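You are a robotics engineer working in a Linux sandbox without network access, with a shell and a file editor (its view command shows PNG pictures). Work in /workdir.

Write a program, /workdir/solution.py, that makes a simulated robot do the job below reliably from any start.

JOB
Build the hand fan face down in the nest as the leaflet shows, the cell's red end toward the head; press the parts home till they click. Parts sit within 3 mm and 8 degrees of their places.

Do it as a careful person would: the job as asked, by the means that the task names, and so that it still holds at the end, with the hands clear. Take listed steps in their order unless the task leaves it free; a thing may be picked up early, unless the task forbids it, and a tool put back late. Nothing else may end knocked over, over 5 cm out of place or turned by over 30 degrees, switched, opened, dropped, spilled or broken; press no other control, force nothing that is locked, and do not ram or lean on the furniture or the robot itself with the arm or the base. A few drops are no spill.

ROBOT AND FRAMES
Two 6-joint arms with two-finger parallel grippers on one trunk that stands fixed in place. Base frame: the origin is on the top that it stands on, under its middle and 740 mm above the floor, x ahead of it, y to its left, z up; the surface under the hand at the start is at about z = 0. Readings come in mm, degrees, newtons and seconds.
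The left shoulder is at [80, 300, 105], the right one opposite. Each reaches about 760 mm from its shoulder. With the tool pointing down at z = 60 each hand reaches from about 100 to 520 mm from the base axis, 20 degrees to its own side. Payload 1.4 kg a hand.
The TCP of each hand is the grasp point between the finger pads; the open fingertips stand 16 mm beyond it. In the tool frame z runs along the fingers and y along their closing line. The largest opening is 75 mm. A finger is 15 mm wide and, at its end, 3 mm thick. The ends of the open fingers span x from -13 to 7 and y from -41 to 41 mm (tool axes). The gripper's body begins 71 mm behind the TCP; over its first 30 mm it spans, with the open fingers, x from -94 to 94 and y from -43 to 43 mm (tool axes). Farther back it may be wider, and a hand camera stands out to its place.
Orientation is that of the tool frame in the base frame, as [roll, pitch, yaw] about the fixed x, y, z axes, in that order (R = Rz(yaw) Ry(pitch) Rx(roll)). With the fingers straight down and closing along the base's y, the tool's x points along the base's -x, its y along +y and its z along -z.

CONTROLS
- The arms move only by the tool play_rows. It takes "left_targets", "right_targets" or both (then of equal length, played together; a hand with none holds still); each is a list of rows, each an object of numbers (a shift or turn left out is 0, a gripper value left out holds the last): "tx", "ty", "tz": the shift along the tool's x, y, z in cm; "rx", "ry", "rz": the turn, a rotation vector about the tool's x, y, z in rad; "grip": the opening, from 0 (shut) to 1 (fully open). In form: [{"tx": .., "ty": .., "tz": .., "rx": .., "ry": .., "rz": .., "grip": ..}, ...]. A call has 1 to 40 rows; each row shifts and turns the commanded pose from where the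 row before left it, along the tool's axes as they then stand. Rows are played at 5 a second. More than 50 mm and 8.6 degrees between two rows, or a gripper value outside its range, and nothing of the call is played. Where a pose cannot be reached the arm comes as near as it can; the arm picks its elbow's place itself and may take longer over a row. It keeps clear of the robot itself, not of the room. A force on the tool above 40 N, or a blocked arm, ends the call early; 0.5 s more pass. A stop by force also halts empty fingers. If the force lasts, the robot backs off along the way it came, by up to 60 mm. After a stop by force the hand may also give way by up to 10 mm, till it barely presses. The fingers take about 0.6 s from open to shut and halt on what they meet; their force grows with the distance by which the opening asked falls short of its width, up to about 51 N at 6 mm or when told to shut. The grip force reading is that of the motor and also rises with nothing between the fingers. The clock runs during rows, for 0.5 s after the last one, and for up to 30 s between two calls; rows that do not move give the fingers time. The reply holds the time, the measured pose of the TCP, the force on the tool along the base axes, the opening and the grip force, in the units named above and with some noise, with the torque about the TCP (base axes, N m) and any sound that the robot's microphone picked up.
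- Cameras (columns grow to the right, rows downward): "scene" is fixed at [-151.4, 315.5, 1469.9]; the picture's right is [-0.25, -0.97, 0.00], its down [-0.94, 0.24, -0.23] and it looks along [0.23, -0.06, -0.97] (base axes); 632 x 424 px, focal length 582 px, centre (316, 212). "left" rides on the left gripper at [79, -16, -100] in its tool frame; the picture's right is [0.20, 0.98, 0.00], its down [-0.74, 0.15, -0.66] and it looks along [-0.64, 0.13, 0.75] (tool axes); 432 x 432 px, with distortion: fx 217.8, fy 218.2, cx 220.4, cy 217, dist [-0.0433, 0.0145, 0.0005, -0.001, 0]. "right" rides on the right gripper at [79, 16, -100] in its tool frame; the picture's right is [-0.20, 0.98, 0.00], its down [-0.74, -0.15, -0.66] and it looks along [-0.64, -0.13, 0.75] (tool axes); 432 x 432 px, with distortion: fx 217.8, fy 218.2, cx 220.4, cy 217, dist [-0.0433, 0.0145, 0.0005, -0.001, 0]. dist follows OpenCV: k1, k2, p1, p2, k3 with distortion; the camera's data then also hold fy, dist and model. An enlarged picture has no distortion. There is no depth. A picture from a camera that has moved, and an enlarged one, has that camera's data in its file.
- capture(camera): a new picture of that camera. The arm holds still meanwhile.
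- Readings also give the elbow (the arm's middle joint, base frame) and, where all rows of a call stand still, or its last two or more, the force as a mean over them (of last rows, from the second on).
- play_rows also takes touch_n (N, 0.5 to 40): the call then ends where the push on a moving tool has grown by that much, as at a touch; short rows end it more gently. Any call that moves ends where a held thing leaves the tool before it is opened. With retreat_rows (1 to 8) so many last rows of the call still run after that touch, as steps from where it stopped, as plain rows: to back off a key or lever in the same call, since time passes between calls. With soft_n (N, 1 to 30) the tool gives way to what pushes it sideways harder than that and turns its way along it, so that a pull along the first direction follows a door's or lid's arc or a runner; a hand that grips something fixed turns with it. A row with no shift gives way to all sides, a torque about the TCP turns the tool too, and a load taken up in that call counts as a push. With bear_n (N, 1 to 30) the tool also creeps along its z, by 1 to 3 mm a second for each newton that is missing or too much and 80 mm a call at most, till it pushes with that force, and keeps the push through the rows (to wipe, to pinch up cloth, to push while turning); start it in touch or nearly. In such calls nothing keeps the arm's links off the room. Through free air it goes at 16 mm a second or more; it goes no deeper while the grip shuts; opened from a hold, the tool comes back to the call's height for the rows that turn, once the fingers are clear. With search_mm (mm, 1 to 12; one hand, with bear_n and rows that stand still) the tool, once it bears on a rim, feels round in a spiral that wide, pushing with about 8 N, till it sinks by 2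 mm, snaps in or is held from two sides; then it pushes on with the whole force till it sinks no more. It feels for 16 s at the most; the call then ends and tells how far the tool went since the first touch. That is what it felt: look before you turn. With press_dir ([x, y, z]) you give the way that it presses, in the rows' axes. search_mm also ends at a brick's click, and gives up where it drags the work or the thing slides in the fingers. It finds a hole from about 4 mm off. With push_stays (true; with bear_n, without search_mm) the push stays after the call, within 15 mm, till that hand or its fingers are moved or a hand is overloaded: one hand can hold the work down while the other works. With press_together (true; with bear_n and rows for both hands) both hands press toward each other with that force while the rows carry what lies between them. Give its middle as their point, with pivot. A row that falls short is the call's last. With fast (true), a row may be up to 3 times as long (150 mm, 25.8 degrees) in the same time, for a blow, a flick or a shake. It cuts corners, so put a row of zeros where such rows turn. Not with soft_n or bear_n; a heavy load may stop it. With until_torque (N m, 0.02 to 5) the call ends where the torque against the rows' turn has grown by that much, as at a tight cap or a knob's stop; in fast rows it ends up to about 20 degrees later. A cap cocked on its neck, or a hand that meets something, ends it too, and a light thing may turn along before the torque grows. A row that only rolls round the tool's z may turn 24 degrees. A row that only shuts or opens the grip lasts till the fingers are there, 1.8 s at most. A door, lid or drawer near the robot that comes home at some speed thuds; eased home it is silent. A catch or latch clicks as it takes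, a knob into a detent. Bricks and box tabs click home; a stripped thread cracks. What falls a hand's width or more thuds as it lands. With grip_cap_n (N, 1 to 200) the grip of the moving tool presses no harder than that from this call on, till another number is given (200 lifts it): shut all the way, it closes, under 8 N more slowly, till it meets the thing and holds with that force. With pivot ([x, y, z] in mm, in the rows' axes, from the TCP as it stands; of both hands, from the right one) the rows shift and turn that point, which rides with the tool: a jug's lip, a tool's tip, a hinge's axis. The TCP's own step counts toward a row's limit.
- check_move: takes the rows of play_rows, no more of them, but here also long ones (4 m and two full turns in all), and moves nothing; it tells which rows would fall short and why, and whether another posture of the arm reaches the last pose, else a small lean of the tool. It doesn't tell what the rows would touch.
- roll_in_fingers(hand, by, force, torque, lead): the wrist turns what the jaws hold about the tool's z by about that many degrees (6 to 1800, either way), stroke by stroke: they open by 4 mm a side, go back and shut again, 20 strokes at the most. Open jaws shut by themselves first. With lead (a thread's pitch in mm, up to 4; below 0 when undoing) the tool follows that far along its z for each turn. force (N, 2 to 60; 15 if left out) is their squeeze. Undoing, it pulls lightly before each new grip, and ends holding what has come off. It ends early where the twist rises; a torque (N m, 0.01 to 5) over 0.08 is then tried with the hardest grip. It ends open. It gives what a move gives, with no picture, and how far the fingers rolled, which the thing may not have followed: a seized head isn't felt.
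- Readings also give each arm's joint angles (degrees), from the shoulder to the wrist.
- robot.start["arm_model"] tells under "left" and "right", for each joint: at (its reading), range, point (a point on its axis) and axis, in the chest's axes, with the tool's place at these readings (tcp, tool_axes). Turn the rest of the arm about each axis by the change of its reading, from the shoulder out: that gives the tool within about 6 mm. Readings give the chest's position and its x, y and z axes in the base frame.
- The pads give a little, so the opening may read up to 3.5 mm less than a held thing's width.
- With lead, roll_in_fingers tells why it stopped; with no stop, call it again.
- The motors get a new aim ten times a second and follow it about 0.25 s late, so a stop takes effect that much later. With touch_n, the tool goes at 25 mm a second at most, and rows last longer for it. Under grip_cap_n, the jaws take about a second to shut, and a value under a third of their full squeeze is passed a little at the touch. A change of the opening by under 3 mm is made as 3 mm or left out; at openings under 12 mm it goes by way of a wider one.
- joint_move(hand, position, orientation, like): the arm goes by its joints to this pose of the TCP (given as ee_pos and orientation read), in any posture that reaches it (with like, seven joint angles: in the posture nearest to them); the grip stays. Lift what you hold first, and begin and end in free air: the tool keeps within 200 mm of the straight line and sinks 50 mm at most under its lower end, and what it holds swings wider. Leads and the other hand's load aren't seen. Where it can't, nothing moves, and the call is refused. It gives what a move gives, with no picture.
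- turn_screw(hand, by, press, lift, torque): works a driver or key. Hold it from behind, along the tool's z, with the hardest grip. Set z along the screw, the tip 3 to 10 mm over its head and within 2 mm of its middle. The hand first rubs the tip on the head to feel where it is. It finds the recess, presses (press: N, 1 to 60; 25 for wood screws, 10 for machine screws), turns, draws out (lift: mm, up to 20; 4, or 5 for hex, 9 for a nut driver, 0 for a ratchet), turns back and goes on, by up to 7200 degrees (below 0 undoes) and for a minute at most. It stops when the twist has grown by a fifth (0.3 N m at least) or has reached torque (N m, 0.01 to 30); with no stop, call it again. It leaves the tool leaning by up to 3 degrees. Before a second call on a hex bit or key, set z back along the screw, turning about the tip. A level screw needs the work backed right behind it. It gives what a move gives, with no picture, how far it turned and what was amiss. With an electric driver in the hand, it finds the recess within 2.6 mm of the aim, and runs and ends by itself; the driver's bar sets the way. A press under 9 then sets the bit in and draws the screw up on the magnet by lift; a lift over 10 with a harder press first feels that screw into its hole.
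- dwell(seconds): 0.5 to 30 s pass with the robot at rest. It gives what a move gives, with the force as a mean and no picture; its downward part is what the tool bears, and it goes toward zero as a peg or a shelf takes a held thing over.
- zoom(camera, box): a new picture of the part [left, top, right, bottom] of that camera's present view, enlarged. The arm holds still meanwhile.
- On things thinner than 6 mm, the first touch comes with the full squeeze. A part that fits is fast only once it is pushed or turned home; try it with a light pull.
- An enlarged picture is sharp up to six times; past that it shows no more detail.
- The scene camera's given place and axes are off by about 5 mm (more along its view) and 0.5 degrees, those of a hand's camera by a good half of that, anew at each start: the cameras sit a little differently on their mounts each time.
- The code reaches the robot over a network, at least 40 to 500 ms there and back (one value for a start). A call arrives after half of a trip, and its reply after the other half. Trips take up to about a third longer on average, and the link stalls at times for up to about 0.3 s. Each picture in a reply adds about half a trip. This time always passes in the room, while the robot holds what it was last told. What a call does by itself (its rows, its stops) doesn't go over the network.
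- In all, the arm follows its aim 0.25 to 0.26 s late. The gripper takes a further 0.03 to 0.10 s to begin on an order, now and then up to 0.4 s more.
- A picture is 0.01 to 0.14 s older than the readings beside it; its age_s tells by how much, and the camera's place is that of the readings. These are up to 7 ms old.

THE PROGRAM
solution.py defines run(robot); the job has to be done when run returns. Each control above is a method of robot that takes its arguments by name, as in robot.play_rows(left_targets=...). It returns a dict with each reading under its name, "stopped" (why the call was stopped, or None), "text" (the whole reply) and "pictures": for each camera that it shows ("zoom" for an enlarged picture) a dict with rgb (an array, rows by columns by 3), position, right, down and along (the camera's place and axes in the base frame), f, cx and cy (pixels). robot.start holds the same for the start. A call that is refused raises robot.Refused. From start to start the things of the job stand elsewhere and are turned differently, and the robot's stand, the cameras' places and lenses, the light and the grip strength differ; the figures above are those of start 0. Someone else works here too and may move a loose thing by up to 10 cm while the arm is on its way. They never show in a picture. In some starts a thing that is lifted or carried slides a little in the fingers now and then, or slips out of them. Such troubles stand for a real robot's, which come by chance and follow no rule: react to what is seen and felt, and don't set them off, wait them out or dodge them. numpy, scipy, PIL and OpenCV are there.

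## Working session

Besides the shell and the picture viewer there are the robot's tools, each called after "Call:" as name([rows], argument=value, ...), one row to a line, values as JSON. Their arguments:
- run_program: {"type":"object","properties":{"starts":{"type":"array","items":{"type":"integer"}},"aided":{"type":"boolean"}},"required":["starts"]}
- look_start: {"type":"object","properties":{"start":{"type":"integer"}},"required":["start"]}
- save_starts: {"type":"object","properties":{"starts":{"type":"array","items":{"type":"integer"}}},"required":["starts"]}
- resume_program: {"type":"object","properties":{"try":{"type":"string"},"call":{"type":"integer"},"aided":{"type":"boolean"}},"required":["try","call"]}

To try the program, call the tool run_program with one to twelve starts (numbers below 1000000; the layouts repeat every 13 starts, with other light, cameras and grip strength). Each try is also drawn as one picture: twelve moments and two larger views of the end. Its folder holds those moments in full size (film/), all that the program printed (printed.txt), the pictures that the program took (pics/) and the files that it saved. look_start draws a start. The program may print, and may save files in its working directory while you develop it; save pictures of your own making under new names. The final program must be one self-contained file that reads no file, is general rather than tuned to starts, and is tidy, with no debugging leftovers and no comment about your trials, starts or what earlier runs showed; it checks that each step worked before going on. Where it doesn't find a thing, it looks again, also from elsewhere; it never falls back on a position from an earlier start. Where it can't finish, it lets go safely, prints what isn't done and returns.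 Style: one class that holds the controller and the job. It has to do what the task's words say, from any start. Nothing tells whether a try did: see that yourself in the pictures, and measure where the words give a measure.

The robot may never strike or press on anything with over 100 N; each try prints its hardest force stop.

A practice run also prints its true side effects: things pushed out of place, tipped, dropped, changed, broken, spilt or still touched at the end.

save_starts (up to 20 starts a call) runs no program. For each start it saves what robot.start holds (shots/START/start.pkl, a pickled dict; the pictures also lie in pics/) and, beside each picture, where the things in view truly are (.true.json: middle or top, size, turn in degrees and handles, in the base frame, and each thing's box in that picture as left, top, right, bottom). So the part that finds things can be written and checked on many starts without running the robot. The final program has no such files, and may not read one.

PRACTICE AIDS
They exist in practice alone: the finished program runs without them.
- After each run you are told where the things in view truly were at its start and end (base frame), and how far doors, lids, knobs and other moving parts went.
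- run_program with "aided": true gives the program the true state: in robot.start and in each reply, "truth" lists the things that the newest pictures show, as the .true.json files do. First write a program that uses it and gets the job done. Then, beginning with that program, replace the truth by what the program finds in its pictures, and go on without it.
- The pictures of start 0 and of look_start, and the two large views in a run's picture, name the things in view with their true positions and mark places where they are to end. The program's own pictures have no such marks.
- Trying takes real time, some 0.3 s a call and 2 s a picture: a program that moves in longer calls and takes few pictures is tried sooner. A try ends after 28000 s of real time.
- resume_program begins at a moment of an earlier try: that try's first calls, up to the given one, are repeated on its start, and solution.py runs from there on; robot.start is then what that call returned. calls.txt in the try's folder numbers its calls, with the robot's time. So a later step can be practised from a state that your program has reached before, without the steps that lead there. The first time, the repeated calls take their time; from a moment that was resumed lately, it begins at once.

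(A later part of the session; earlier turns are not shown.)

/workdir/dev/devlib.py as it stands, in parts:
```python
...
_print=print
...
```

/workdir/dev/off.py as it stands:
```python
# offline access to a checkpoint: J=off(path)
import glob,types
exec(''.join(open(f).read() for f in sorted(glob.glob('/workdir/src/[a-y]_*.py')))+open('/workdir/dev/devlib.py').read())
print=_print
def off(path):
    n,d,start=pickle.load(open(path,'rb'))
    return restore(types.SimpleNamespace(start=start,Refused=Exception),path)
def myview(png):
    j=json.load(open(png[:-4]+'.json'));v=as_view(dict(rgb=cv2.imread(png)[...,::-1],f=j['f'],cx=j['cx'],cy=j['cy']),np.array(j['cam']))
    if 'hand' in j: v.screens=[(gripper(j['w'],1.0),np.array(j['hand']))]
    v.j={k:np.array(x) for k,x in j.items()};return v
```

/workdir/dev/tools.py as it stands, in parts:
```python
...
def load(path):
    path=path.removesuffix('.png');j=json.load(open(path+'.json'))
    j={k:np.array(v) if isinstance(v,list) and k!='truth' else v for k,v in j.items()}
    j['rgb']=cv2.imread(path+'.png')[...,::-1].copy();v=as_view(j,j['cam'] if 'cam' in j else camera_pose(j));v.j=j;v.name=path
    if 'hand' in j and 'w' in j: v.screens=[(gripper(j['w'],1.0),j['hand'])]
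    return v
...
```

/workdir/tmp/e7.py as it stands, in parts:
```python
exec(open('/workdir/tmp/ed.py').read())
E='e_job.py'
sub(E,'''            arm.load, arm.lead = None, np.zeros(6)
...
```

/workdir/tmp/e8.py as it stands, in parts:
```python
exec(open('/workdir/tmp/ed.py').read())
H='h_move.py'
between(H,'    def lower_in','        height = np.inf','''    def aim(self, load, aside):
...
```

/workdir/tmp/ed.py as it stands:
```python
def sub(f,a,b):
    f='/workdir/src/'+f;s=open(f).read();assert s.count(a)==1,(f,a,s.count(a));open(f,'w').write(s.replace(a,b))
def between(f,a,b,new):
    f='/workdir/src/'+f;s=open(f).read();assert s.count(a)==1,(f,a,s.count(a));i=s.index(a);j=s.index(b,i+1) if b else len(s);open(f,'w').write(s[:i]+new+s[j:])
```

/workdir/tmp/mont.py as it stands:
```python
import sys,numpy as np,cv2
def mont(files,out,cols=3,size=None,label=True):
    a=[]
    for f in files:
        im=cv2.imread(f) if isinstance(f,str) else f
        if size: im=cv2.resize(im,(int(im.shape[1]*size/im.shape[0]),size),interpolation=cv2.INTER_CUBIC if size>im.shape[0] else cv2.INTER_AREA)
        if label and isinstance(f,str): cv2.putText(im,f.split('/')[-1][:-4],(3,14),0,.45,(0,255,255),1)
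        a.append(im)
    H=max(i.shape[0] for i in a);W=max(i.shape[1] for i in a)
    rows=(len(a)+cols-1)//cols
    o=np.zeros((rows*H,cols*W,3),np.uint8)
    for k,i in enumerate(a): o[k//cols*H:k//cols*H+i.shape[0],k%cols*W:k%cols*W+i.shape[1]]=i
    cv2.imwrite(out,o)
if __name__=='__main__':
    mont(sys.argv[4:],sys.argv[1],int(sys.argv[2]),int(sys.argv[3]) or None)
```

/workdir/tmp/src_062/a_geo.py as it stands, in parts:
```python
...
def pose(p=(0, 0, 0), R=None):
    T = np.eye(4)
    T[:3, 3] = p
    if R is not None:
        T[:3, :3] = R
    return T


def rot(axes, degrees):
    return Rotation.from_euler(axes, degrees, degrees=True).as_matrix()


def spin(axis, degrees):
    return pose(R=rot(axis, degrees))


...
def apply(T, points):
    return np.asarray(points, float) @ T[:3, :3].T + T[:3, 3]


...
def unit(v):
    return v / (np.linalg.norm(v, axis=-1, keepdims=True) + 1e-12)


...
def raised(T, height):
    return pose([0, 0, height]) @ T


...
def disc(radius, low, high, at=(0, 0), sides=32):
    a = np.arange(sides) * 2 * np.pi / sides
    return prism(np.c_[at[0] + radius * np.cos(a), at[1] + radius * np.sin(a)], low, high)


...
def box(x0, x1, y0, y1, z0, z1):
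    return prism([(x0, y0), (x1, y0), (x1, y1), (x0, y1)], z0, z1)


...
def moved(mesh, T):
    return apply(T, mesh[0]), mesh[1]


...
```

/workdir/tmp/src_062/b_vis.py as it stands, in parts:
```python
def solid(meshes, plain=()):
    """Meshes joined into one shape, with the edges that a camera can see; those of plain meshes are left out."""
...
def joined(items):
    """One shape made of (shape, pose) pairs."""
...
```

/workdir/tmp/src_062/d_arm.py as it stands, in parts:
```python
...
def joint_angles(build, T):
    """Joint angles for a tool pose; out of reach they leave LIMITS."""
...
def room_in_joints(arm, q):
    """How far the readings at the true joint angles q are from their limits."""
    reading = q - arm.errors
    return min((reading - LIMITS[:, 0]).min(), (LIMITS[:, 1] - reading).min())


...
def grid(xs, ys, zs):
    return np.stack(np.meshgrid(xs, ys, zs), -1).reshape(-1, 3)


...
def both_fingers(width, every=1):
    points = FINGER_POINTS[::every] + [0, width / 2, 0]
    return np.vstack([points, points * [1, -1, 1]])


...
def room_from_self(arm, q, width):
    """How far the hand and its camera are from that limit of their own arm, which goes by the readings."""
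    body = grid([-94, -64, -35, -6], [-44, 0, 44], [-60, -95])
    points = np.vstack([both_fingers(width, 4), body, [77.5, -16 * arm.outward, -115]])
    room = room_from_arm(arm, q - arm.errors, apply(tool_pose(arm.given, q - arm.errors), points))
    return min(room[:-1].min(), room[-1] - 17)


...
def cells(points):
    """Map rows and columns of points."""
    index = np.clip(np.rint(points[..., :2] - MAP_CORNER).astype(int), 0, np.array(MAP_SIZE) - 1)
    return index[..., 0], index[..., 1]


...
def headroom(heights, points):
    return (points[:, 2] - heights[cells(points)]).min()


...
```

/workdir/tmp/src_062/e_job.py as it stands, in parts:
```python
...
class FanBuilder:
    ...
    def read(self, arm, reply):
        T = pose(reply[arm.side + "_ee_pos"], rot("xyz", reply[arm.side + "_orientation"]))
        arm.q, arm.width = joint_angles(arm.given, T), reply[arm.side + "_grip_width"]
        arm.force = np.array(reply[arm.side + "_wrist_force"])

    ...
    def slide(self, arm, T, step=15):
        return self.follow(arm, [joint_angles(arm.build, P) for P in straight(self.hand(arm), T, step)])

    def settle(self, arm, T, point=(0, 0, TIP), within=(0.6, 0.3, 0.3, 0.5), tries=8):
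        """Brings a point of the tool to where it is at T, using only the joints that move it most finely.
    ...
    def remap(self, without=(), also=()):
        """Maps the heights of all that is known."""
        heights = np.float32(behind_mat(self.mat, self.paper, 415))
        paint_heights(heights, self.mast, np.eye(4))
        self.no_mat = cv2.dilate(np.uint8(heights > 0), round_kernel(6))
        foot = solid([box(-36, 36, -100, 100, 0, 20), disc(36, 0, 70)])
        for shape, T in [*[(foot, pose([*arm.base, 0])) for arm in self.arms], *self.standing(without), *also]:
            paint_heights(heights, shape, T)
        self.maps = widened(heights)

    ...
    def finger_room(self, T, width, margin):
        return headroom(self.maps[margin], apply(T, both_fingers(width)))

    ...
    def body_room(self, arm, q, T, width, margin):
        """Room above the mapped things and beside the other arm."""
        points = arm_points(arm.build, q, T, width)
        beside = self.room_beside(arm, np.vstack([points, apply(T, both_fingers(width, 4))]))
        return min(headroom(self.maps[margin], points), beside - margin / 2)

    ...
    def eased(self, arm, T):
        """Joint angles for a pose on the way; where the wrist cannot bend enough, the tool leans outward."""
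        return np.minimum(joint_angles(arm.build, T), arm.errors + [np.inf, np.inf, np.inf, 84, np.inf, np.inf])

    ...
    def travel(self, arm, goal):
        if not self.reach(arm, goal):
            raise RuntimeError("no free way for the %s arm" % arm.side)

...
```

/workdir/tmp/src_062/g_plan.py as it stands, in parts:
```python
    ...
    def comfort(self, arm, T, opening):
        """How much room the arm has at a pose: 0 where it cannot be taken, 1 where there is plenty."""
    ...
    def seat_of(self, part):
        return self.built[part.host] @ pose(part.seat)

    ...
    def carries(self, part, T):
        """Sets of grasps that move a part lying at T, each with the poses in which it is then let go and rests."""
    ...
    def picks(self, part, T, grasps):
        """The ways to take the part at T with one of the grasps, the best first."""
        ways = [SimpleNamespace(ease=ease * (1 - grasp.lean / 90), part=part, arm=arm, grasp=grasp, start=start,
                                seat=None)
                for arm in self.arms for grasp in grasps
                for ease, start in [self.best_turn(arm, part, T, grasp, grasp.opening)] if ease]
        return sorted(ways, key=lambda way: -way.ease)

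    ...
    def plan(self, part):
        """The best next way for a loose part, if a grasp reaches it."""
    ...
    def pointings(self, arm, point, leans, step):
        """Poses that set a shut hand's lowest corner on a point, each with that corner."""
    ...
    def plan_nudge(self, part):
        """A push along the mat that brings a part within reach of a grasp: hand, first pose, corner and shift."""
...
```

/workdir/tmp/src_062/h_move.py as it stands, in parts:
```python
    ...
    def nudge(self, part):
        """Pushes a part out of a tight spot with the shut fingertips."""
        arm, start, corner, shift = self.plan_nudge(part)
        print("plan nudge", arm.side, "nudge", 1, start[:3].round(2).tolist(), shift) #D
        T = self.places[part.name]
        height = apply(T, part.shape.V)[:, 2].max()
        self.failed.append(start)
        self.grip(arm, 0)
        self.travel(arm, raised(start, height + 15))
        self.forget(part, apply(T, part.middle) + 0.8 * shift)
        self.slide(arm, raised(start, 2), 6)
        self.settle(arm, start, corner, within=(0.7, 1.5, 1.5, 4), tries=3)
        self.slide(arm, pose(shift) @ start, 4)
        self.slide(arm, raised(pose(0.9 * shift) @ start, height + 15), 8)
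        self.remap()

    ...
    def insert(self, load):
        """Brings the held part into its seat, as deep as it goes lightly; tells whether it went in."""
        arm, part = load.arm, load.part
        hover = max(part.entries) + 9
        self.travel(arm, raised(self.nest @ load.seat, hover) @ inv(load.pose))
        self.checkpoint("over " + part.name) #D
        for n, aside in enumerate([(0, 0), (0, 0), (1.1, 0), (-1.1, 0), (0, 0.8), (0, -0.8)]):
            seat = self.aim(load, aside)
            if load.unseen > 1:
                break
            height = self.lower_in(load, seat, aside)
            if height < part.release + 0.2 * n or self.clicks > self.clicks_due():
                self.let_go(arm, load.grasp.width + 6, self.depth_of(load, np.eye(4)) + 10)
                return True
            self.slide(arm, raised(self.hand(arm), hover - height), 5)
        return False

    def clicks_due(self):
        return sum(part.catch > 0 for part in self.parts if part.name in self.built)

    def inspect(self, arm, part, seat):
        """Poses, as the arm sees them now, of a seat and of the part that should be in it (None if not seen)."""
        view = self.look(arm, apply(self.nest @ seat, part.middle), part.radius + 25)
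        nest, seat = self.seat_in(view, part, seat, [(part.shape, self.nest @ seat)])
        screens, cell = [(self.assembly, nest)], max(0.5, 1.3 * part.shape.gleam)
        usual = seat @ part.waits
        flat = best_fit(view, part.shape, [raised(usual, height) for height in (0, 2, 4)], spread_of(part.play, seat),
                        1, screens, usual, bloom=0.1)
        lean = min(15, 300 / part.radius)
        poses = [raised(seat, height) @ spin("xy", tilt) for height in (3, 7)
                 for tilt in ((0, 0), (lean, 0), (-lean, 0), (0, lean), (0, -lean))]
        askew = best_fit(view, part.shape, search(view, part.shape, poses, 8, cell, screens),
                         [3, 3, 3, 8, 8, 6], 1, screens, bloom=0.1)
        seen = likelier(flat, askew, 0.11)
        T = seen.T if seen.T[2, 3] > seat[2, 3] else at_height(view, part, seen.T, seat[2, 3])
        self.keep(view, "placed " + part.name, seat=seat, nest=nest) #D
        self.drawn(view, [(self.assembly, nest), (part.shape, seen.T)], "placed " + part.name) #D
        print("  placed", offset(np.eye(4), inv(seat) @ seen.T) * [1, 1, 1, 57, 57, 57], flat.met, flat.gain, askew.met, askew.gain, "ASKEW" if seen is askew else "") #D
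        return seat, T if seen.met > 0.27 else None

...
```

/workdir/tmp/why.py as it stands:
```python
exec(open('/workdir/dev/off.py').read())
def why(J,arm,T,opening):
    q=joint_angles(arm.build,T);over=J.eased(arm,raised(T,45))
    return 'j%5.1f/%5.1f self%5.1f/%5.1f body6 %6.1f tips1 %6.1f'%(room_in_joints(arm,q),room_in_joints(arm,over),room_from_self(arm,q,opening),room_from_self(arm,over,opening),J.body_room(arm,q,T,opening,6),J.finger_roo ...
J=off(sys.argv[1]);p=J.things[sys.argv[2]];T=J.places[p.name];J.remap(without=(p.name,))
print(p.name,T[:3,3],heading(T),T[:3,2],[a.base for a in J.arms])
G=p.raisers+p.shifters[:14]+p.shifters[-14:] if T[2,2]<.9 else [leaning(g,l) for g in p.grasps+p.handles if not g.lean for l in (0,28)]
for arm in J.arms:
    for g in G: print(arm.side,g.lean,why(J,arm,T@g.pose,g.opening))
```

View /workdir/tmp/m.png

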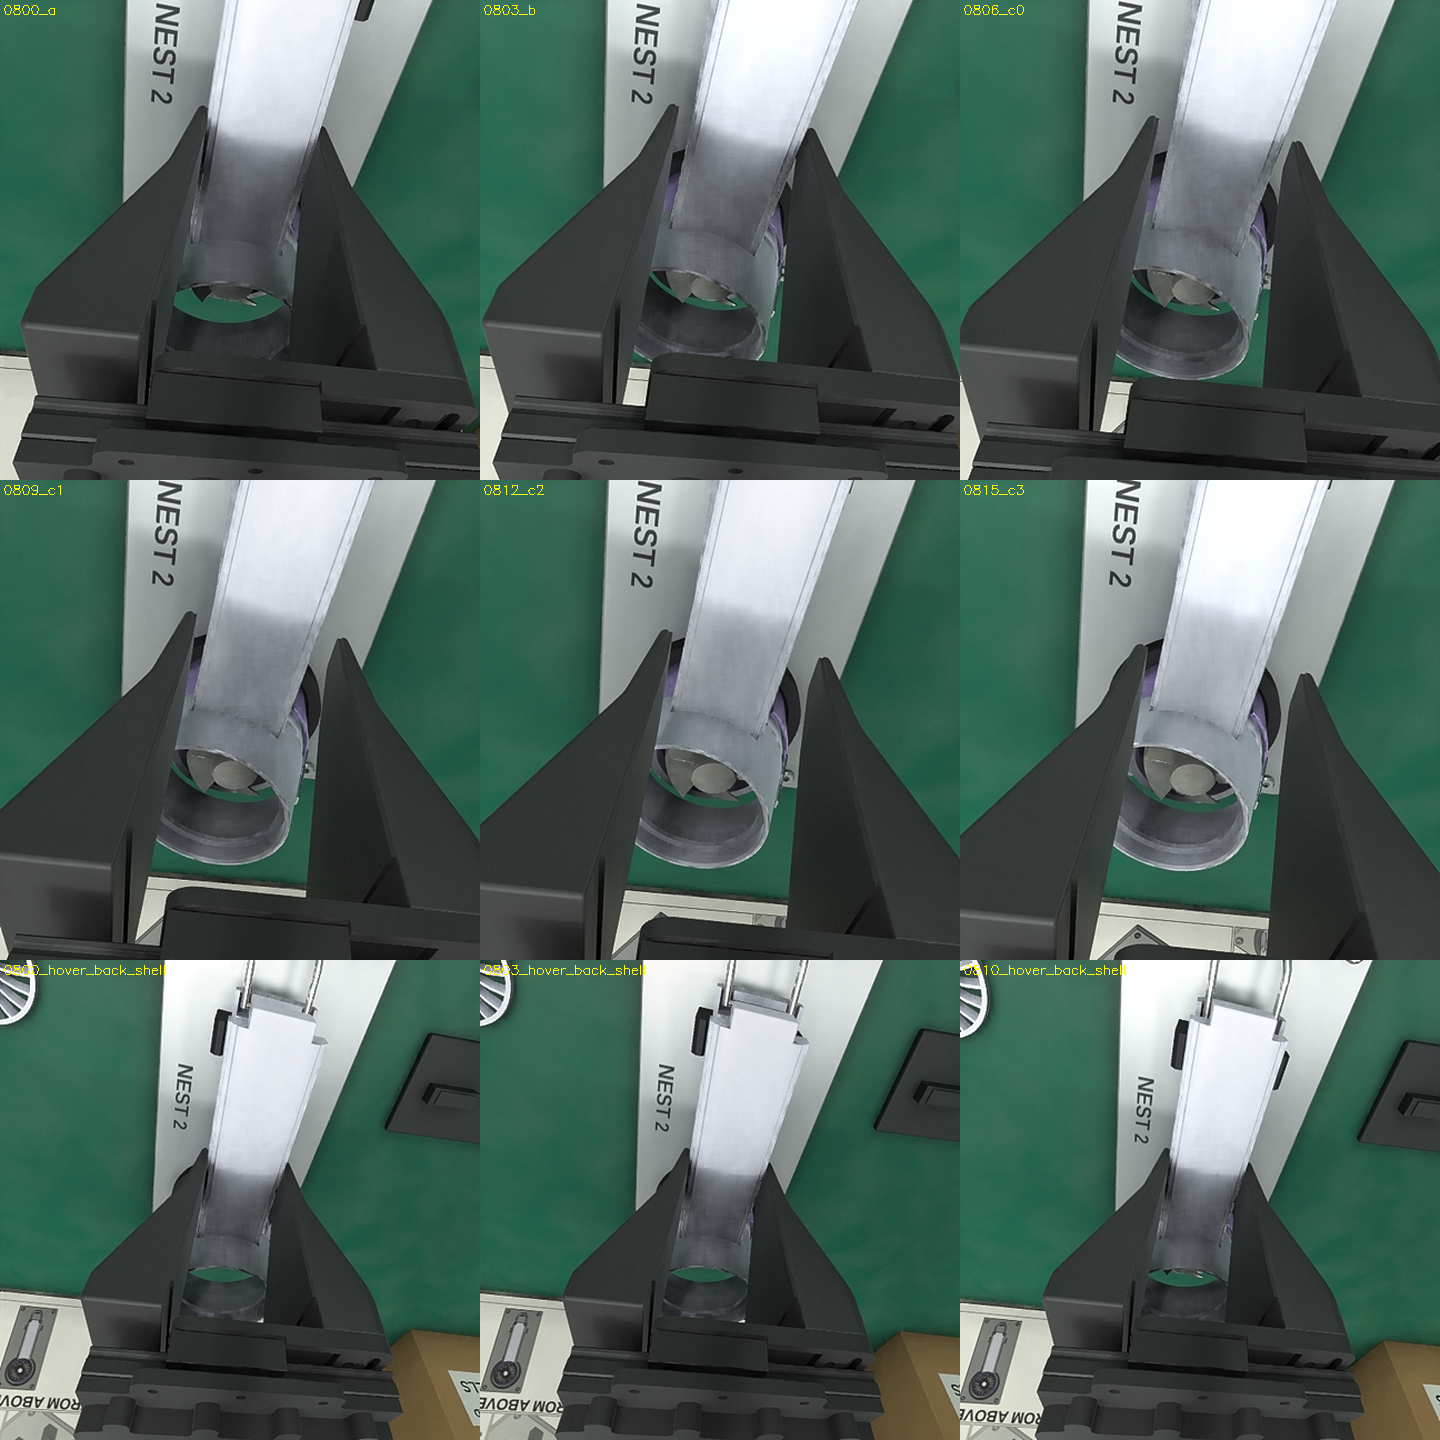

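```bash
cd /workdir && python3 tmp/why.py runs/062_start64/cp_0292_trouble.pk motor | awk 'NR==1 || /right/' | cut -c1-150; python3 tmp/mont.py tmp/m.png 2 500 runs/062_start64/my/0290_wide.png runs/062_start64/my/0292_blob.png
```

```text
motor [ 93.8  241.38   7.6 ] 40.34041986265802 [ 0.65 -0.76 -0.  ] [array([ 59.9, 300. ]), array([  59.9, -300. ])]
right 31 j 37.6/ 27.3 self226.3/197.8 body6  -21.5 tips1  -17.7 q[ 81.  49.  59.  50. -24. -45.]
right 31 j-13.6/-13.5 self279.7/263.7 body6  -14.1 tips1  -17.6 q[ 74.  41.  84.  36. -27. 128.]
right 0 j -3.6/ -3.6 self100.8/118.7 body6  -43.7 tips1  -30.4 q[ 89.  71.  18.  90.  -1. -42.]
right 15 j-11.5/ -3.6 self 74.8/111.1 body6  -46.1 tips1  -45.8 q[ 91.  74.  18.  99.   8. -38.]
right 15 j -3.6/ -3.6 self130.5/124.7 body6  -36.0 tips1  -16.1 q[ 85.  70.  18.  81. -12. -44.]
right 28 j-19.4/ -3.6 self 56.4/104.1 body6  -45.4 tips1  -57.2 q[ 93.  78.  18. 107.  15. -34.]
right 28 j 31.9/ 19.7 self211.7/179.8 body6  -22.9 tips1  -17.5 q[ 82.  52.  54.  55. -22. -45.]
right 35 j-23.8/ -3.6 self 48.8/100.5 body6  -47.7 tips1  -61.6 q[ 94.  80.  18. 111.  19. -31.]
right 35 j 44.0/ 34.3 self244.2/218.4 body6  -19.6 tips1  -18.1 q[ 80.  46.  66.  43. -27. -44.]
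right 0 j-17.1/-17.0 self164.0/167.6 body6  -41.0 tips1  -14.4 q[ 82.  63.  32.  85.  -1. 132.]
right 15 j-14.3/-14.1 self235.9/211.7 body6  -34.8 tips1  -16.0 q[ 78.  47.  65.  58. -13. 129.]
right 15 j-21.7/-21.6 self117.7/167.3 body6  -37.8 tips1  -16.1 q[ 86.  71.  18. 101.   9. 136.]
right 28 j-13.5/-13.4 self273.4/256.0 body6  -14.3 tips1  -17.4 q[ 75.  42.  81.  40. -24. 128.]
right 28 j-26.9/-26.9 self 95.6/167.7 body6  -47.3 tips1  -17.4 q[ 89.  73.  18. 110.  17. 141.]
right 35 j-14.0/-13.9 self287.1/272.5 body6  -13.8 tips1  -18.0 q[ 73.  40.  88.  30. -30. 129.]
right 35 j-30.2/-30.2 self 84.2/168.4 body6  -46.7 tips1  -20.6 q[ 90.  74.  18. 115.  21. 145.]
right 0 j -3.6/ -3.6 self141.5/155.7 body6  -18.7 tips1  -15.5 q[82. 72. 18. 90. -1. 42.]
right 15 j-11.4/ -3.6 self117.0/145.0 body6  -12.9 tips1  -17.1 q[ 79.  75.  18.  99. -11.  38.]
right 15 j -3.6/ -3.6 self169.9/164.0 body6  -35.1 tips1  -17.2 q[85. 70. 18. 81.  9. 44.]
right 28 j-19.5/ -3.6 self 99.7/134.4 body6  -12.0 tips1  -18.5 q[ 77.  78.  18. 107. -18.  33.]
right 28 j 34.1/ 23.5 self247.1/220.5 body6  -29.0 tips1  -18.5 q[89. 50. 56. 53. 19. 45.]
right 35 j-24.0/ -3.6 self 92.2/128.4 body6  -11.5 tips1  -19.1 q[ 76.  80.  18. 111. -21.  30.]
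right 35 j 44.9/ 35.5 self270.5/250.4 body6 -511.9 tips1  -19.2 q[91. 45. 68. 43. 25. 45.]
right 0 j-10.2/-10.2 self168.6/168.7 body6  -29.0 tips1  -15.5 q[  89.   61.   35.   83.   -1. -132.]
right 15 j -6.8/ -6.9 self238.8/214.9 body6 -527.6 tips1  -17.1 q[  93.   47.   66.   57.   11. -128.]
right 15 j-15.2/-15.3 self117.9/167.3 body6  -29.0 tips1  -17.2 q[  85.   71.   18.  102.  -11. -137.]
right 28 j -5.6/ -5.7 self276.5/259.4 body6 -545.5 tips1  -18.5 q[  96.   41.   82.   40.   22. -127.]
right 28 j-23.1/-21.0 self 95.4/166.7 body6  -22.7 tips1  -18.6 q[  82.   73.   18.  111.  -19. -142.]
right 35 j -5.8/ -5.8 self290.5/276.0 body6 -554.3 tips1  -19.1 q[  98.   40.   88.   31.   28. -127.]
right 35 j-28.1/-24.5 self 84.0/166.9 body6  -18.4 tips1  -19.2 q[  80.   74.   18.  116.  -22. -146.]
```

View /workdir/tmp/m.png

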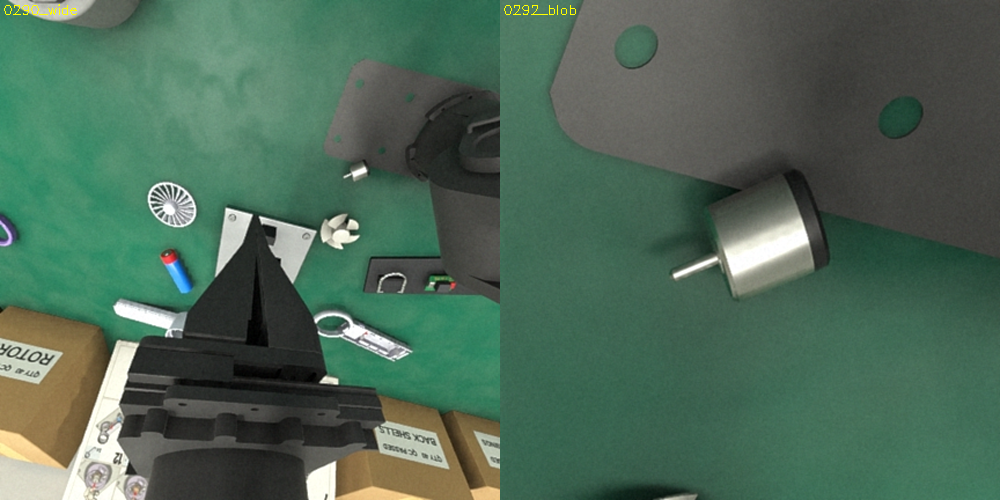

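```bash
cd /workdir && cat dev/moved.py; grep -h "no longer where\|missed the" runs/05[35]_*/log.txt runs/062_*/log.txt | sort | uniq -c
```

```text
# plan() on randomly moved parts: moved.py n seed cp...
exec(open('/workdir/dev/off.py').read())
N,seed=int(sys.argv[1]),int(sys.argv[2]);bad=[];tot=0
for path in sys.argv[3:]:
    J=off(path);rng=np.random.default_rng(seed)
    for p in J.parts:
        T0=J.places.get(p.name)
        if T0 is not None and abs(T0[2,3]-14)>.1:
            c=apply(T0,p.middle)*[1,1,0]
            for k in range(N):
                J.places[p.name]=T0;J.remap(without=(p.name,))
                for _ in range(200):
                    a=rng.uniform(0,6.283);T=pose(c+rng.uniform(50,100)*np.r_[np.cos(a),np.sin(a),0])@spin('z',rng.uniform(-30,30))@pose(-c)@T0
                    V=apply(T,p.shape.V)
                    if J.maps[6][cells(V)].max()<0 and V[:,0].min()>-20: break
                J.places[p.name]=T;tot+=1;t=time.process_time()
                try: J.plan(p)
                except RuntimeError:
                    m=apply(T,p.middle);A=min(J.arms,key=lambda a:np.linalg.norm(m[:2]-a.base))
                    _print(path.split('/')[1][-2:],p.name,'at',m[:2].round(),'rel',(m[:2]-A.base).round(),'r%d'%np.linalg.norm(m[:2]-A.base),'%.0fs'%(time.process_time()-t),flush=True)
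                    bad.append((path,p.name,T))
        J.built[p.name]=J.seat_of(p);J.places.pop(p.name,None);J.assembly=joined([(J.assembly,np.eye(4)),(p.shape,J.built[p.name])])
_print(len(bad),'of',tot);pickle.dump(bad,open('/workdir/tmp/bad%d.pk'%seed,'wb'))
      1 TROUBLE the fingers missed the back shell
      1 TROUBLE the fingers missed the front housing
      1 TROUBLE the front housing is no longer where it was
      2 TROUBLE the grille is no longer where it was
      1 TROUBLE the heat sink is no longer where it was
      5 TROUBLE the motor is no longer where it was
```

```bash
cd /workdir && cat > tmp/e1.py <<'EOF'
import sys; sys.path.insert(0,'tmp')
from ed import *
sub('e_job.py','''foot = solid([box(-36, 36, -100, 100, 0, 20), disc(36, 0, 70)])''','''foot = solid([box(-36, 36, -100, 100, 0, 0.3), box(-24, 24, -80, 80, 0, 20), disc(36, 0, 70)])''')
EOF
python3 tmp/e1.py; cat > dev/moved.py <<'EOF'
# plan() on randomly moved parts: moved.py n seed cp...   (n=0: redo tmp/bad<seed>.pk)
exec(open('/workdir/dev/off.py').read())
N,seed=int(sys.argv[1]),int(sys.argv[2]);bad=[];tot=0;nud=0
def attempt(J,p,T,path):
    global nud
    J.places[p.name]=T;t=time.process_time();J.remap()
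    if J.plan(p) is not None: return
    m=apply(T,p.middle);A=min(J.arms,key=lambda a:np.linalg.norm(m[:2]-a.base));bad.append((path,p.name,T))
    try: r=J.plan_nudge(p);res='nudge %s %s lean %d'%(r[0].side,r[3].round(),np.degrees(np.arccos(-r[1][2,2])));nud+=1
    except RuntimeError: res='FAIL'
    _print(path.split('/')[1][-2:],p.name,'at',m[:2].round(),'rel',(m[:2]-A.base).round(),'r%d'%np.linalg.norm(m[:2]-A.base),'%.0fs'%(time.process_time()-t),res,flush=True)
old=pickle.load(open('/workdir/tmp/bad%d.pk'%seed,'rb')) if N==0 else []
for path in sys.argv[3:] or sorted({b[0] for b in old}):
    J=off(path);rng=np.random.default_rng(seed)
    for p in J.parts:
        T0=J.places.get(p.name)
        for b in old:
            if b[:2]==(path,p.name): tot+=1;attempt(J,p,b[2],path)
        if N and T0 is not None and abs(T0[2,3]-14)>.1:
            c=apply(T0,p.middle)*[1,1,0]
            for k in range(N):
                J.places[p.name]=T0;J.remap(without=(p.name,))
                for _ in range(200):
                    a=rng.uniform(0,6.283);T=pose(c+rng.uniform(40,100)*np.r_[np.cos(a),np.sin(a),0])@spin('z',rng.uniform(-30,30))@pose(-c)@T0
                    V=apply(T,p.shape.V)
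                    if J.maps[6][cells(V)].max()<.5 and V[:,0].min()>-20: break
                tot+=1;attempt(J,p,T,path)
        J.built[p.name]=J.seat_of(p);J.places.pop(p.name,None);J.assembly=joined([(J.assembly,np.eye(4)),(p.shape,J.built[p.name])])
_print(len(bad),'without grasp of',tot,'nudged',nud)
if N: pickle.dump(bad,open('/workdir/tmp/bad%d.pk'%seed,'wb'))
EOF
(timeout 1500 python3 dev/moved.py 6 1 runs/062_start6[1-6]/cp_*surveyed.pk > tmp/mv1.txt 2>&1 &) ; timeout 560 python3 dev/moved.py 6 2 runs/062_start6[7-9]/cp_*surveyed.pk runs/062_start7*/cp_*surveyed.pk > tmp/mv2.txt 2>&1; cat tmp/mv1.txt tmp/mv2.txt
```

```text
61 heat sink at [474. 199.] rel [ 414. -101.] r426 1s FAIL
61 heat sink at [465. 111.] rel [ 405. -189.] r446 1s FAIL
61 rotor at [463. 501.] rel [403. 202.] r450 1s nudge left [-24.  42.   0.] lean 48
61 rotor at [460. 442.] rel [400. 142.] r424 2s nudge left [-24. -42.   0.] lean 45
61 frame at [ 67. 178.] rel [   7. -122.] r121 1s nudge left [-45. -16.   0.] lean 15
61 frame at [ 71. 197.] rel [  11. -103.] r103 0s FAIL
62 cell at [470.  55.] rel [ 410. -245.] r478 1s nudge right [-37. -31.   0.] lean 29
63 motor at [ 43. 188.] rel [ -17. -112.] r112 2s FAIL
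64 motor at [105. 221.] rel [ 45. -79.] r91 1s FAIL
64 motor at [106. 255.] rel [ 46. -45.] r64 1s FAIL
64 rotor at [123. 308.] rel [63.  8.] r63 1s nudge left [  8. -47.   0.] lean 35
64 rotor at [110. 251.] rel [ 50. -49.] r69 1s FAIL
64 cell clamp at [441. 245.] rel [381. -55.] r385 1s nudge left [-45. -16.   0.] lean 29
66 heat sink at [  33. -198.] rel [-27. 102.] r105 1s FAIL
66 motor at [416.  50.] rel [ 356. -250.] r434 1s nudge left [-48.   0.   0.] lean 42
66 rotor at [123. 277.] rel [ 63. -23.] r66 1s nudge left [  8. -47.   0.] lean 48
16 without grasp of 360 nudged 8
68 frame at [391.  78.] rel [ 331. -222.] r398 1s nudge left [-45. -16.   0.] lean 45
69 cell clamp at [ 463. -146.] rel [404. 154.] r431 1s nudge right [-37. -31.   0.] lean 48
69 cell clamp at [ 455. -151.] rel [395. 149.] r422 1s nudge right [-45. -16.   0.] lean 29
69 back shell at [389.  61.] rel [ 329. -239.] r406 1s nudge left [ -8. -47.   0.] lean 15
70 motor at [487. 223.] rel [427. -77.] r434 1s nudge left [-37. -31.   0.] lean 24
70 cell clamp at [  4. 221.] rel [-57. -79.] r97 2s FAIL
70 cell clamp at [  3. 207.] rel [-57. -93.] r108 1s nudge left [ -8. -47.   0.] lean 24
70 cell clamp at [ 99. 191.] rel [  39. -109.] r115 2s nudge left [-24. -42.   0.] lean 24
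71 motor at [124. 337.] rel [65. 38.] r74 2s nudge left [ 8. 47.  0.] lean 45
71 cell at [128. 240.] rel [ 69. -60.] r90 1s FAIL
71 cell at [ 39. 201.] rel [-21. -99.] r101 1s FAIL
72 motor at [111. 215.] rel [ 51. -85.] r99 2s nudge left [24. 42.  0.] lean 39
72 motor at [ 33. 197.] rel [ -27. -103.] r106 1s FAIL
72 cell at [  9. 221.] rel [-51. -79.] r93 0s FAIL
14 without grasp of 360 nudged 9
```

```bash
cd /workdir && cat > tmp/e1.py <<'EOF'
import sys; sys.path.insert(0,'tmp')
from ed import *
between('g_plan.py','    def plan_nudge(self, part):',None,'''    def ways_off(self, part, T):
        """Shifts along the mat that bring a part within reach of a grasp, the best first."""
        V, gains = apply(T, part.shape.V), []
        for shift in [rot("z", a) @ [length, 0, 0] for a in range(0, 360, 20) for length in (40, 75)]:
            if max(self.maps[0][cells(V + share * shift)].max() for share in np.arange(0.15, 1.21, 0.15)) < 1:
                ways = self.picks(part, pose(shift) @ T, self.carries(part, T)[-1][0])
                gains += [(way.ease / (shift @ shift), shift) for way in ways[:1]]
        return [shift for _, shift in sorted(gains, key=lambda gain: -gain[0])]

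    def plan_nudge(self, part):
        """A push that brings a part within reach of a grasp: hand, first pose, corner and shift.

        The fingertips push from behind or, where there is no room for that, drag the part by its top."""
        T, heights, beside = self.places[part.name], self.maps[0], self.maps[3]
        V, middle = apply(T, part.shape.V), apply(T, part.middle)
        self.remap(without=(part.name,))
        shifts = self.ways_off(part, T)[:12]
        tries = [(np.append((middle + unit(shift) * (((V - middle) @ unit(shift)).min() - 12))[:2], 2), shift)
                 for shift in shifts]
        tops = middle + grid(range(-90, 91, 2), range(-90, 91, 2), [0])
        tops[:, 2] = np.where(heights > self.maps[0], heights, 0)[cells(tops)]
        tops = tops[tops[:, 2] > 0.6 * tops[:, 2].max()]
        tries += [(tops[np.argmax(tops @ np.append(unit(shift)[:2], 2))], shift) for shift in shifts]
        for point, shift in tries:
            options = [(-P[2, 2] * min(self.comfort(arm, pose(share * shift) @ P, 0) for share in (0, 0.6, 1.2)),
                        arm, P, corner)
                       for arm in self.arms for P, corner in self.pointings(arm, point, range(-45, 46, 15), 20)
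                       if (point[2] > 2 or headroom(beside, apply(P, both_fingers(0))) > 0) and self.comfort(arm, P, 0)]
            ease, arm, P, corner = max(options, key=lambda o: o[0], default=[0] * 4)
            if ease:
                self.remap()
                return arm, P, corner, 1.2 * shift
        raise RuntimeError("no grasp reaches the " + part.name)
''')
EOF
python3 tmp/e1.py; sed -i "s/res='nudge %s %s lean %d'%(r\[0\].side,/res='nudge z%.0f %s %s lean %d'%(apply(r[1],r[2])[2],r[0].side,/; s/except RuntimeError: res='FAIL'/except RuntimeError: res='FAIL %d'%len(J.ways_off(p,T))/" dev/moved.py; (python3 dev/moved.py 0 1 > tmp/mv1.txt 2>&1 &) ; python3 dev/moved.py 0 2 > tmp/mv2.txt 2>&1; sleep 20; cat tmp/mv1.txt tmp/mv2.txt
```

```text
61 heat sink at [474. 199.] rel [ 414. -101.] r426 2s nudge z2 left [-16.  89.   0.] lean 29
61 heat sink at [465. 111.] rel [ 405. -189.] r446 2s nudge z9 left [-24.  42.   0.] lean 24
61 rotor at [463. 501.] rel [403. 202.] r450 3s nudge z2 left [-45. -78.   0.] lean 48
61 rotor at [460. 442.] rel [400. 142.] r424 3s nudge z2 left [-24. -42.   0.] lean 45
61 frame at [ 67. 178.] rel [   7. -122.] r121 2s nudge z2 right [-48.   0.   0.] lean 30
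61 frame at [ 71. 197.] rel [  11. -103.] r103 1s nudge z2 left [-45. -16.   0.] lean 24
62 cell at [470.  55.] rel [ 410. -245.] r478 1s nudge z2 left [-37. -31.   0.] lean 29
63 motor at [ 43. 188.] rel [ -17. -112.] r112 4s nudge z15 left [ 24. -42.   0.] lean 24
64 motor at [105. 221.] rel [ 45. -79.] r91 2s nudge z2 left [-16. -89.   0.] lean 15
64 motor at [106. 255.] rel [ 46. -45.] r64 2s nudge z15 right [ 24. -42.   0.] lean 48
64 rotor at [123. 308.] rel [63.  8.] r63 2s nudge z2 left [ 16. -89.   0.] lean 35
64 rotor at [110. 251.] rel [ 50. -49.] r69 3s nudge z13 right [ 37. -31.   0.] lean 29
64 cell clamp at [441. 245.] rel [381. -55.] r385 1s nudge z2 left [-45. -16.   0.] lean 35
66 heat sink at [  33. -198.] rel [-27. 102.] r105 3s nudge z9 right [-24.  42.   0.] lean 40
66 motor at [416.  50.] rel [ 356. -250.] r434 2s nudge z2 left [-48.   0.   0.] lean 42
66 rotor at [123. 277.] rel [ 63. -23.] r66 3s nudge z2 left [  8. -47.   0.] lean 48
16 without grasp of 16 nudged 16
68 frame at [391.  78.] rel [ 331. -222.] r398 1s nudge z2 right [-45. -16.   0.] lean 35
69 cell clamp at [ 463. -146.] rel [404. 154.] r431 1s nudge z2 right [-37. -31.   0.] lean 48
69 cell clamp at [ 455. -151.] rel [395. 149.] r422 1s nudge z2 right [-24.  42.   0.] lean 45
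69 back shell at [389.  61.] rel [ 329. -239.] r406 1s nudge z2 left [ -8. -47.   0.] lean 15
70 motor at [487. 223.] rel [427. -77.] r434 1s nudge z2 left [-37. -31.   0.] lean 35
70 cell clamp at [  4. 221.] rel [-57. -79.] r97 2s nudge z12 left [-24. -42.   0.] lean 20
70 cell clamp at [  3. 207.] rel [-57. -93.] r108 1s nudge z2 left [ -8. -47.   0.] lean 15
70 cell clamp at [ 99. 191.] rel [  39. -109.] r115 1s nudge z2 left [37. 31.  0.] lean 24
71 motor at [124. 337.] rel [65. 38.] r74 2s nudge z2 left [ 8. 47.  0.] lean 48
71 cell at [128. 240.] rel [ 69. -60.] r90 1s nudge z2 left [ -8. -47.   0.] lean 24
71 cell at [ 39. 201.] rel [-21. -99.] r101 4s nudge z18 left [-37. -31.   0.] lean 19
72 motor at [111. 215.] rel [ 51. -85.] r99 2s nudge z2 right [ -8. -47.   0.] lean 15
72 motor at [ 33. 197.] rel [ -27. -103.] r106 2s nudge z2 left [ 69. -58.   0.] lean 15
72 cell at [  9. 221.] rel [-51. -79.] r93 2s nudge z2 left [ 24. -42.   0.] lean 24
14 without grasp of 14 nudged 14
```

```bash
cd /workdir && cat > tmp/e1.py <<'EOF'
import sys; sys.path.insert(0,'tmp')
from ed import *
between('g_plan.py','''        tops = middle + grid''','''            options = [(-P[2, 2] * min''','''        tops = middle + grid(range(-90, 91), range(-90, 91), [0])
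        tops[:, 2] = np.where(heights > self.maps[0], heights, 0)[cells(tops)]
        tops = tops[tops[:, 2] > tops[:, 2].max() - 0.2] - [0, 0, 2]
        tries += [(0.7 * tops[np.argmax(tops @ shift)] + 0.3 * tops.mean(0), shift) for shift in shifts]
        for point, shift in tries:
''')
sub('h_move.py','''        self.slide(arm, raised(start, 2), 6)
        self.settle(arm, start, corner, within=(0.7, 1.5, 1.5, 4), tries=3)
''','''        self.slide(arm, raised(start, 4), 6)
        self.settle(arm, raised(start, 3), corner, within=(0.7, 1.5, 1.5, 4), tries=3)
        self.slide(arm, start, 3)
''')
sub('h_move.py','''"""Pushes a part out of a tight spot with the shut fingertips."""''','''"""Pushes or drags a part out of a tight spot with the shut fingertips."""''')
sub('h_move.py','''        self.travel(arm, raised(start, height + 15))
''','''        clear = apply(T, part.shape.V)[:, 2].max() - apply(start, corner)[2] + 17
        self.travel(arm, raised(start, clear))
''')
sub('h_move.py','''        height = apply(T, part.shape.V)[:, 2].max()
        self.failed.append(start)''','''        self.failed.append(start)''')
sub('h_move.py','''@ start, height + 15), 8)''','''@ start, clear), 8)''')
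# cocked load
sub('h_move.py','''            if height < part.release + 0.2 * n or self.clicks > self.clicks_due():''','''            cocked = arm.width > load.width + 1.2
            print("  widths", load.width, arm.width, "COCKED" * cocked) #D
            if height < part.release + 0.2 * n and not cocked or self.clicks > self.clicks_due():''')
sub('h_move.py','''        lean = min(15, 300 / part.radius)
        poses = [raised(seat, height) @ spin("xy", tilt) for height in (3, 7)
                 for tilt in ((0, 0), (lean, 0), (-lean, 0), (0, lean), (0, -lean))]
''','''        roll, pitch = np.minimum(16, 1000 / np.ptp(part.shape.V, axis=0)[:2])
        tilts = [(0, 0)] + [tilt for share in (-1, -0.5, 0.5, 1) for tilt in ((share * pitch, 0), (0, share * roll))]
        poses = [raised(seat, height) @ spin("xy", tilt) for height in (3, 7) for tilt in tilts]
''')
EOF
python3 tmp/e1.py; sed -n '/def nudge/,/def let_go/p' src/h_move.py; dev/res.sh runs/062_start64/cp_0292_trouble.pk 1; cat > tmp/t5.py <<'EOF'
exec(open('/workdir/dev/off.py').read())
# re-run the inspect fits on saved 'placed' pictures
def one(J,png):
    name=png.split('_placed_')[1][:-4].replace('_',' ');part=J.things[name]
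    v=myview(png);seat,nest=v.j['seat'],v.j['nest']
    J.assembly=joined([(globals()['nest']() if k=='nest' else J.things[k].shape,T) for k,T in J.built.items() if k=='nest' or J.parts.index(J.things[k])<J.parts.index(part)])
    J.look=lambda *a:v;J.seat_in=lambda *a:(nest,seat);J.keep=J.drawn=lambda *a,**k:None
    _print(png.split('start')[1][:10],name[-6:],end='');J.inspect(J.arms[0],part,np.eye(4))
for d in sys.argv[2:]:
    J=off(sorted(glob.glob(d+'/cp_*built*.pk'))[-1])
    for png in sorted(glob.glob(d+'/my/*placed_*%s*.png'%sys.argv[1].strip('.'))): one(J,png)
EOF
python3 tmp/t5.py shell runs/062_start61 runs/062_start62
```

```text
    def nudge(self, part):
        """Pushes or drags a part out of a tight spot with the shut fingertips."""
        arm, start, corner, shift = self.plan_nudge(part)
        print("plan nudge", arm.side, "nudge", 1, start[:3].round(2).tolist(), shift) #D
        T = self.places[part.name]
        self.failed.append(start)
        self.grip(arm, 0)
        clear = apply(T, part.shape.V)[:, 2].max() - apply(start, corner)[2] + 17
        self.travel(arm, raised(start, clear))
        self.forget(part, apply(T, part.middle) + 0.8 * shift)
        self.slide(arm, raised(start, 4), 6)
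        self.settle(arm, raised(start, 3), corner, within=(0.7, 1.5, 1.5, 4), tries=3)
        self.slide(arm, start, 3)
        self.slide(arm, pose(shift) @ start, 4)
        self.slide(arm, raised(pose(0.9 * shift) @ start, clear), 8)
        self.remap()

    def let_go(self, arm, width, rise):
built
61/my/0826  shell  placed [ 3.67 -1.6   5.82  0.74 16.31 -1.13] 0.367242153383841 256.8706836659328 0.5016349860767385 598.8438838647978 ASKEW
61/my/0842  shell  placed [-0.    0.03  1.5   0.52 -0.49  0.21] 0.22759982381645558 -24.636142128372885 0.19586012944470413 -58.66154862294592 
61/my/0920  shell  placed [ 0.07  0.01  2.16 -0.82  0.25 -0.37] 0.4046520584046648 316.30245960266535 0.4466492127323633 457.5301772598703 
61/my/0934  shell  placed [ 0.01  0.02  1.   -0.36  0.15  0.24] 0.1963371937121341 -74.66079016947161 0.20669449001607915 -42.8447201157105 
61/my/0989  shell  placed [-0.06  0.07  2.56 -0.74 -0.23  0.33] 0.31903240867379334 155.05844319575937 0.3490277604889064 223.04673551672198 
61/my/1002  shell  placed [-0.03 -0.01 -0.11  0.34 -0.03  0.08] 0.15817598625725113 -127.82698787738333 0.3536788077056572 179.23980949428608 
62/my/0889  shell  placed [-0.09 -0.18  1.43  0.71 -0.56  0.71] 0.5696092828486454 724.7387318329191 0.5766618129969979 724.2655937629694 
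```

Call:
resume_program(try="062_start64", call=292)

```text
start 64: the program crashed; ended at 471 s after 0 calls; force stops 0; side effects: none; picture: runs/064_start64/film.png
truly, at the start (base frame, mm): front housing middle [267.0, 520.0, 13.0], turned -61.0 degrees; round grille middle [187.0, 65.0, 6.0], turned -134.0 degrees; copper heat sink middle [430.0, 269.0, 5.0], turned -170.0 degrees; small motor middle [89.0, 179.0, 8.0], turned 52.0 degrees; small rotor middle [164.0, 248.0, 8.0], turned -164.0 degrees; bare frame middle [318.0, 348.0, 9.0], turned 164.0 degrees; driver board middle [191.0, 376.0, 19.0], turned -71.0 degrees; banded cell middle [281.0, 75.0, 9.0], turned 115.0 degrees; cell clamp middle [397.0, 204.0, 6.0], turned 77.0 degrees; wire loop middle [206.0, 328.0, 16.0], turned -71.0 degrees; open back shell middle [391.0, 53.0, 17.0], turned 7.0 degrees; trim ring middle [286.0, -179.0, 5.0], turned 127.0 degrees; hand fan leaflet middle [581.0, 179.0, 133.0], turned -83.0 degrees; carton of trim rings middle [599.0, -345.0, 55.0], turned -88.0 degrees; carton of rotors middle [593.0, -155.0, 85.0], turned -89.0 degrees; parts pallet middle [191.0, 376.0, 8.0], turned -71.0 degrees
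truly, at the end (base frame, mm): front housing middle [334.0, 175.0, 23.0], turned -90.0 degrees; round grille middle [187.0, 65.0, 6.0], turned -134.0 degrees; copper heat sink middle [334.0, 175.0, 24.0], turned 90.0 degrees; small motor middle [101.0, 235.0, 8.0], turned -139.0 degrees; small rotor middle [164.0, 248.0, 8.0], turned -164.0 degrees; bare frame middle [318.0, 348.0, 9.0], turned 164.0 degrees; banded cell middle [281.0, 75.0, 9.0], turned 115.0 degrees; cell clamp middle [397.0, 204.0, 6.0], turned 77.0 degrees; open back shell middle [391.0, 53.0, 17.0], turned 7.0 degrees; parts pallet middle [191.0, 376.0, 8.0], turned -71.0 degrees
Traceback (most recent call last):
  File "solution.py", line 2210, in run
    J.build_in(part)
    ~~~~~~~~~~^^^^^^
  File "solution.py", line 2111, in build_in
    raise RuntimeError(trouble)
RuntimeError: no grasp reaches the motor
```

```bash
cd /workdir && cat > tmp/t7.py <<'EOF'
exec(open('/workdir/dev/off.py').read())
J=off('runs/062_start64/cp_0292_trouble.pk');p=J.things['motor'];T=J.places['motor'];J.failed=[]
h=J.maps[0];J.remap(without=('motor',));S=J.ways_off(p,T);print([s[:2].round().tolist() for s in S])
middle=apply(T,p.middle)
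tops = middle + grid(range(-90, 91), range(-90, 91), [0]);tops[:, 2] = np.where(h > J.maps[0], h, 0)[cells(tops)];tops = tops[tops[:, 2] > tops[:, 2].max() - 0.2] - [0, 0, 2]
for shift in S[:3]:
    pt=0.7 * tops[np.argmax(tops @ shift)] + 0.3 * tops.mean(0);print(shift,pt)
    for arm in J.arms:
        R=[]
        for P,c in J.pointings(arm,pt,range(-45,46,15),20):
            q=joint_angles(arm.build,P);over=J.eased(arm,raised(P,45))
            r=[min(room_in_joints(arm,q),room_in_joints(arm,over))-2.5,min(room_from_self(arm,q,0),room_from_self(arm,over,0))-4,J.body_room(arm,q,P,0,6)-6,J.finger_room(P,0,1)-1]
            R.append((min(r),np.round(r,1).tolist(),q.round().tolist()))
        print(arm.side,sorted(R)[-2:])
EOF
python3 tmp/t7.py
```

```text
[[38.0, -14.0], [31.0, -26.0], [7.0, -39.0], [20.0, -35.0], [13.0, -74.0], [-13.0, -74.0], [38.0, -65.0], [38.0, 65.0]]
[ 37.59 -13.68   0.  ] [102.55 234.31  13.08]
left [(np.float64(-2.0396849803540746), [1.5, -2.0, 26.5, 11.7], [-19.0, -12.0, 145.0, 74.0, 31.0, 76.0]), (np.float64(-0.6717597857268629), [1.5, -0.7, 7.3, 11.3], [-62.0, 10.0, 133.0, 82.0, -16.0, -93.0])]
right [(np.float64(-1.4882826023323332), [54.7, 243.3, -1.5, 11.2], [72.0, 38.0, 93.0, 8.0, -30.0, 50.0]), (np.float64(-1.2242080229631327), [4.8, 117.1, -1.2, 11.2], [70.0, 63.0, 43.0, 57.0, -47.0, 11.0])]
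[ 30.64 -25.71   0.  ] [102.55 234.31  13.08]
left [(np.float64(-2.0396849803540746), [1.5, -2.0, 26.5, 11.7], [-19.0, -12.0, 145.0, 74.0, 31.0, 76.0]), (np.float64(-0.6717597857268629), [1.5, -0.7, 7.3, 11.3], [-62.0, 10.0, 133.0, 82.0, -16.0, -93.0])]
right [(np.float64(-1.4882826023323332), [54.7, 243.3, -1.5, 11.2], [72.0, 38.0, 93.0, 8.0, -30.0, 50.0]), (np.float64(-1.2242080229631327), [4.8, 117.1, -1.2, 11.2], [70.0, 63.0, 43.0, 57.0, -47.0, 11.0])]
[  6.95 -39.39   0.  ] [ 99.05 231.51  13.08]
left [(np.float64(-5.699555477020134), [1.5, -5.7, 26.5, 11.7], [-22.0, -12.0, 145.0, 74.0, 31.0, 76.0]), (np.float64(-4.992564648835309), [1.5, -5.0, 10.9, 11.3], [-65.0, 10.0, 133.0, 82.0, -16.0, -93.0])]
right [(np.float64(-6.113792729748134), [12.7, 139.9, -6.1, 11.7], [72.0, 58.0, 49.0, 54.0, -47.0, -16.0]), (np.float64(-4.941976044950842), [54.6, 243.3, -4.9, 11.2], [72.0, 37.0, 94.0, 8.0, -30.0, 50.0])]
```

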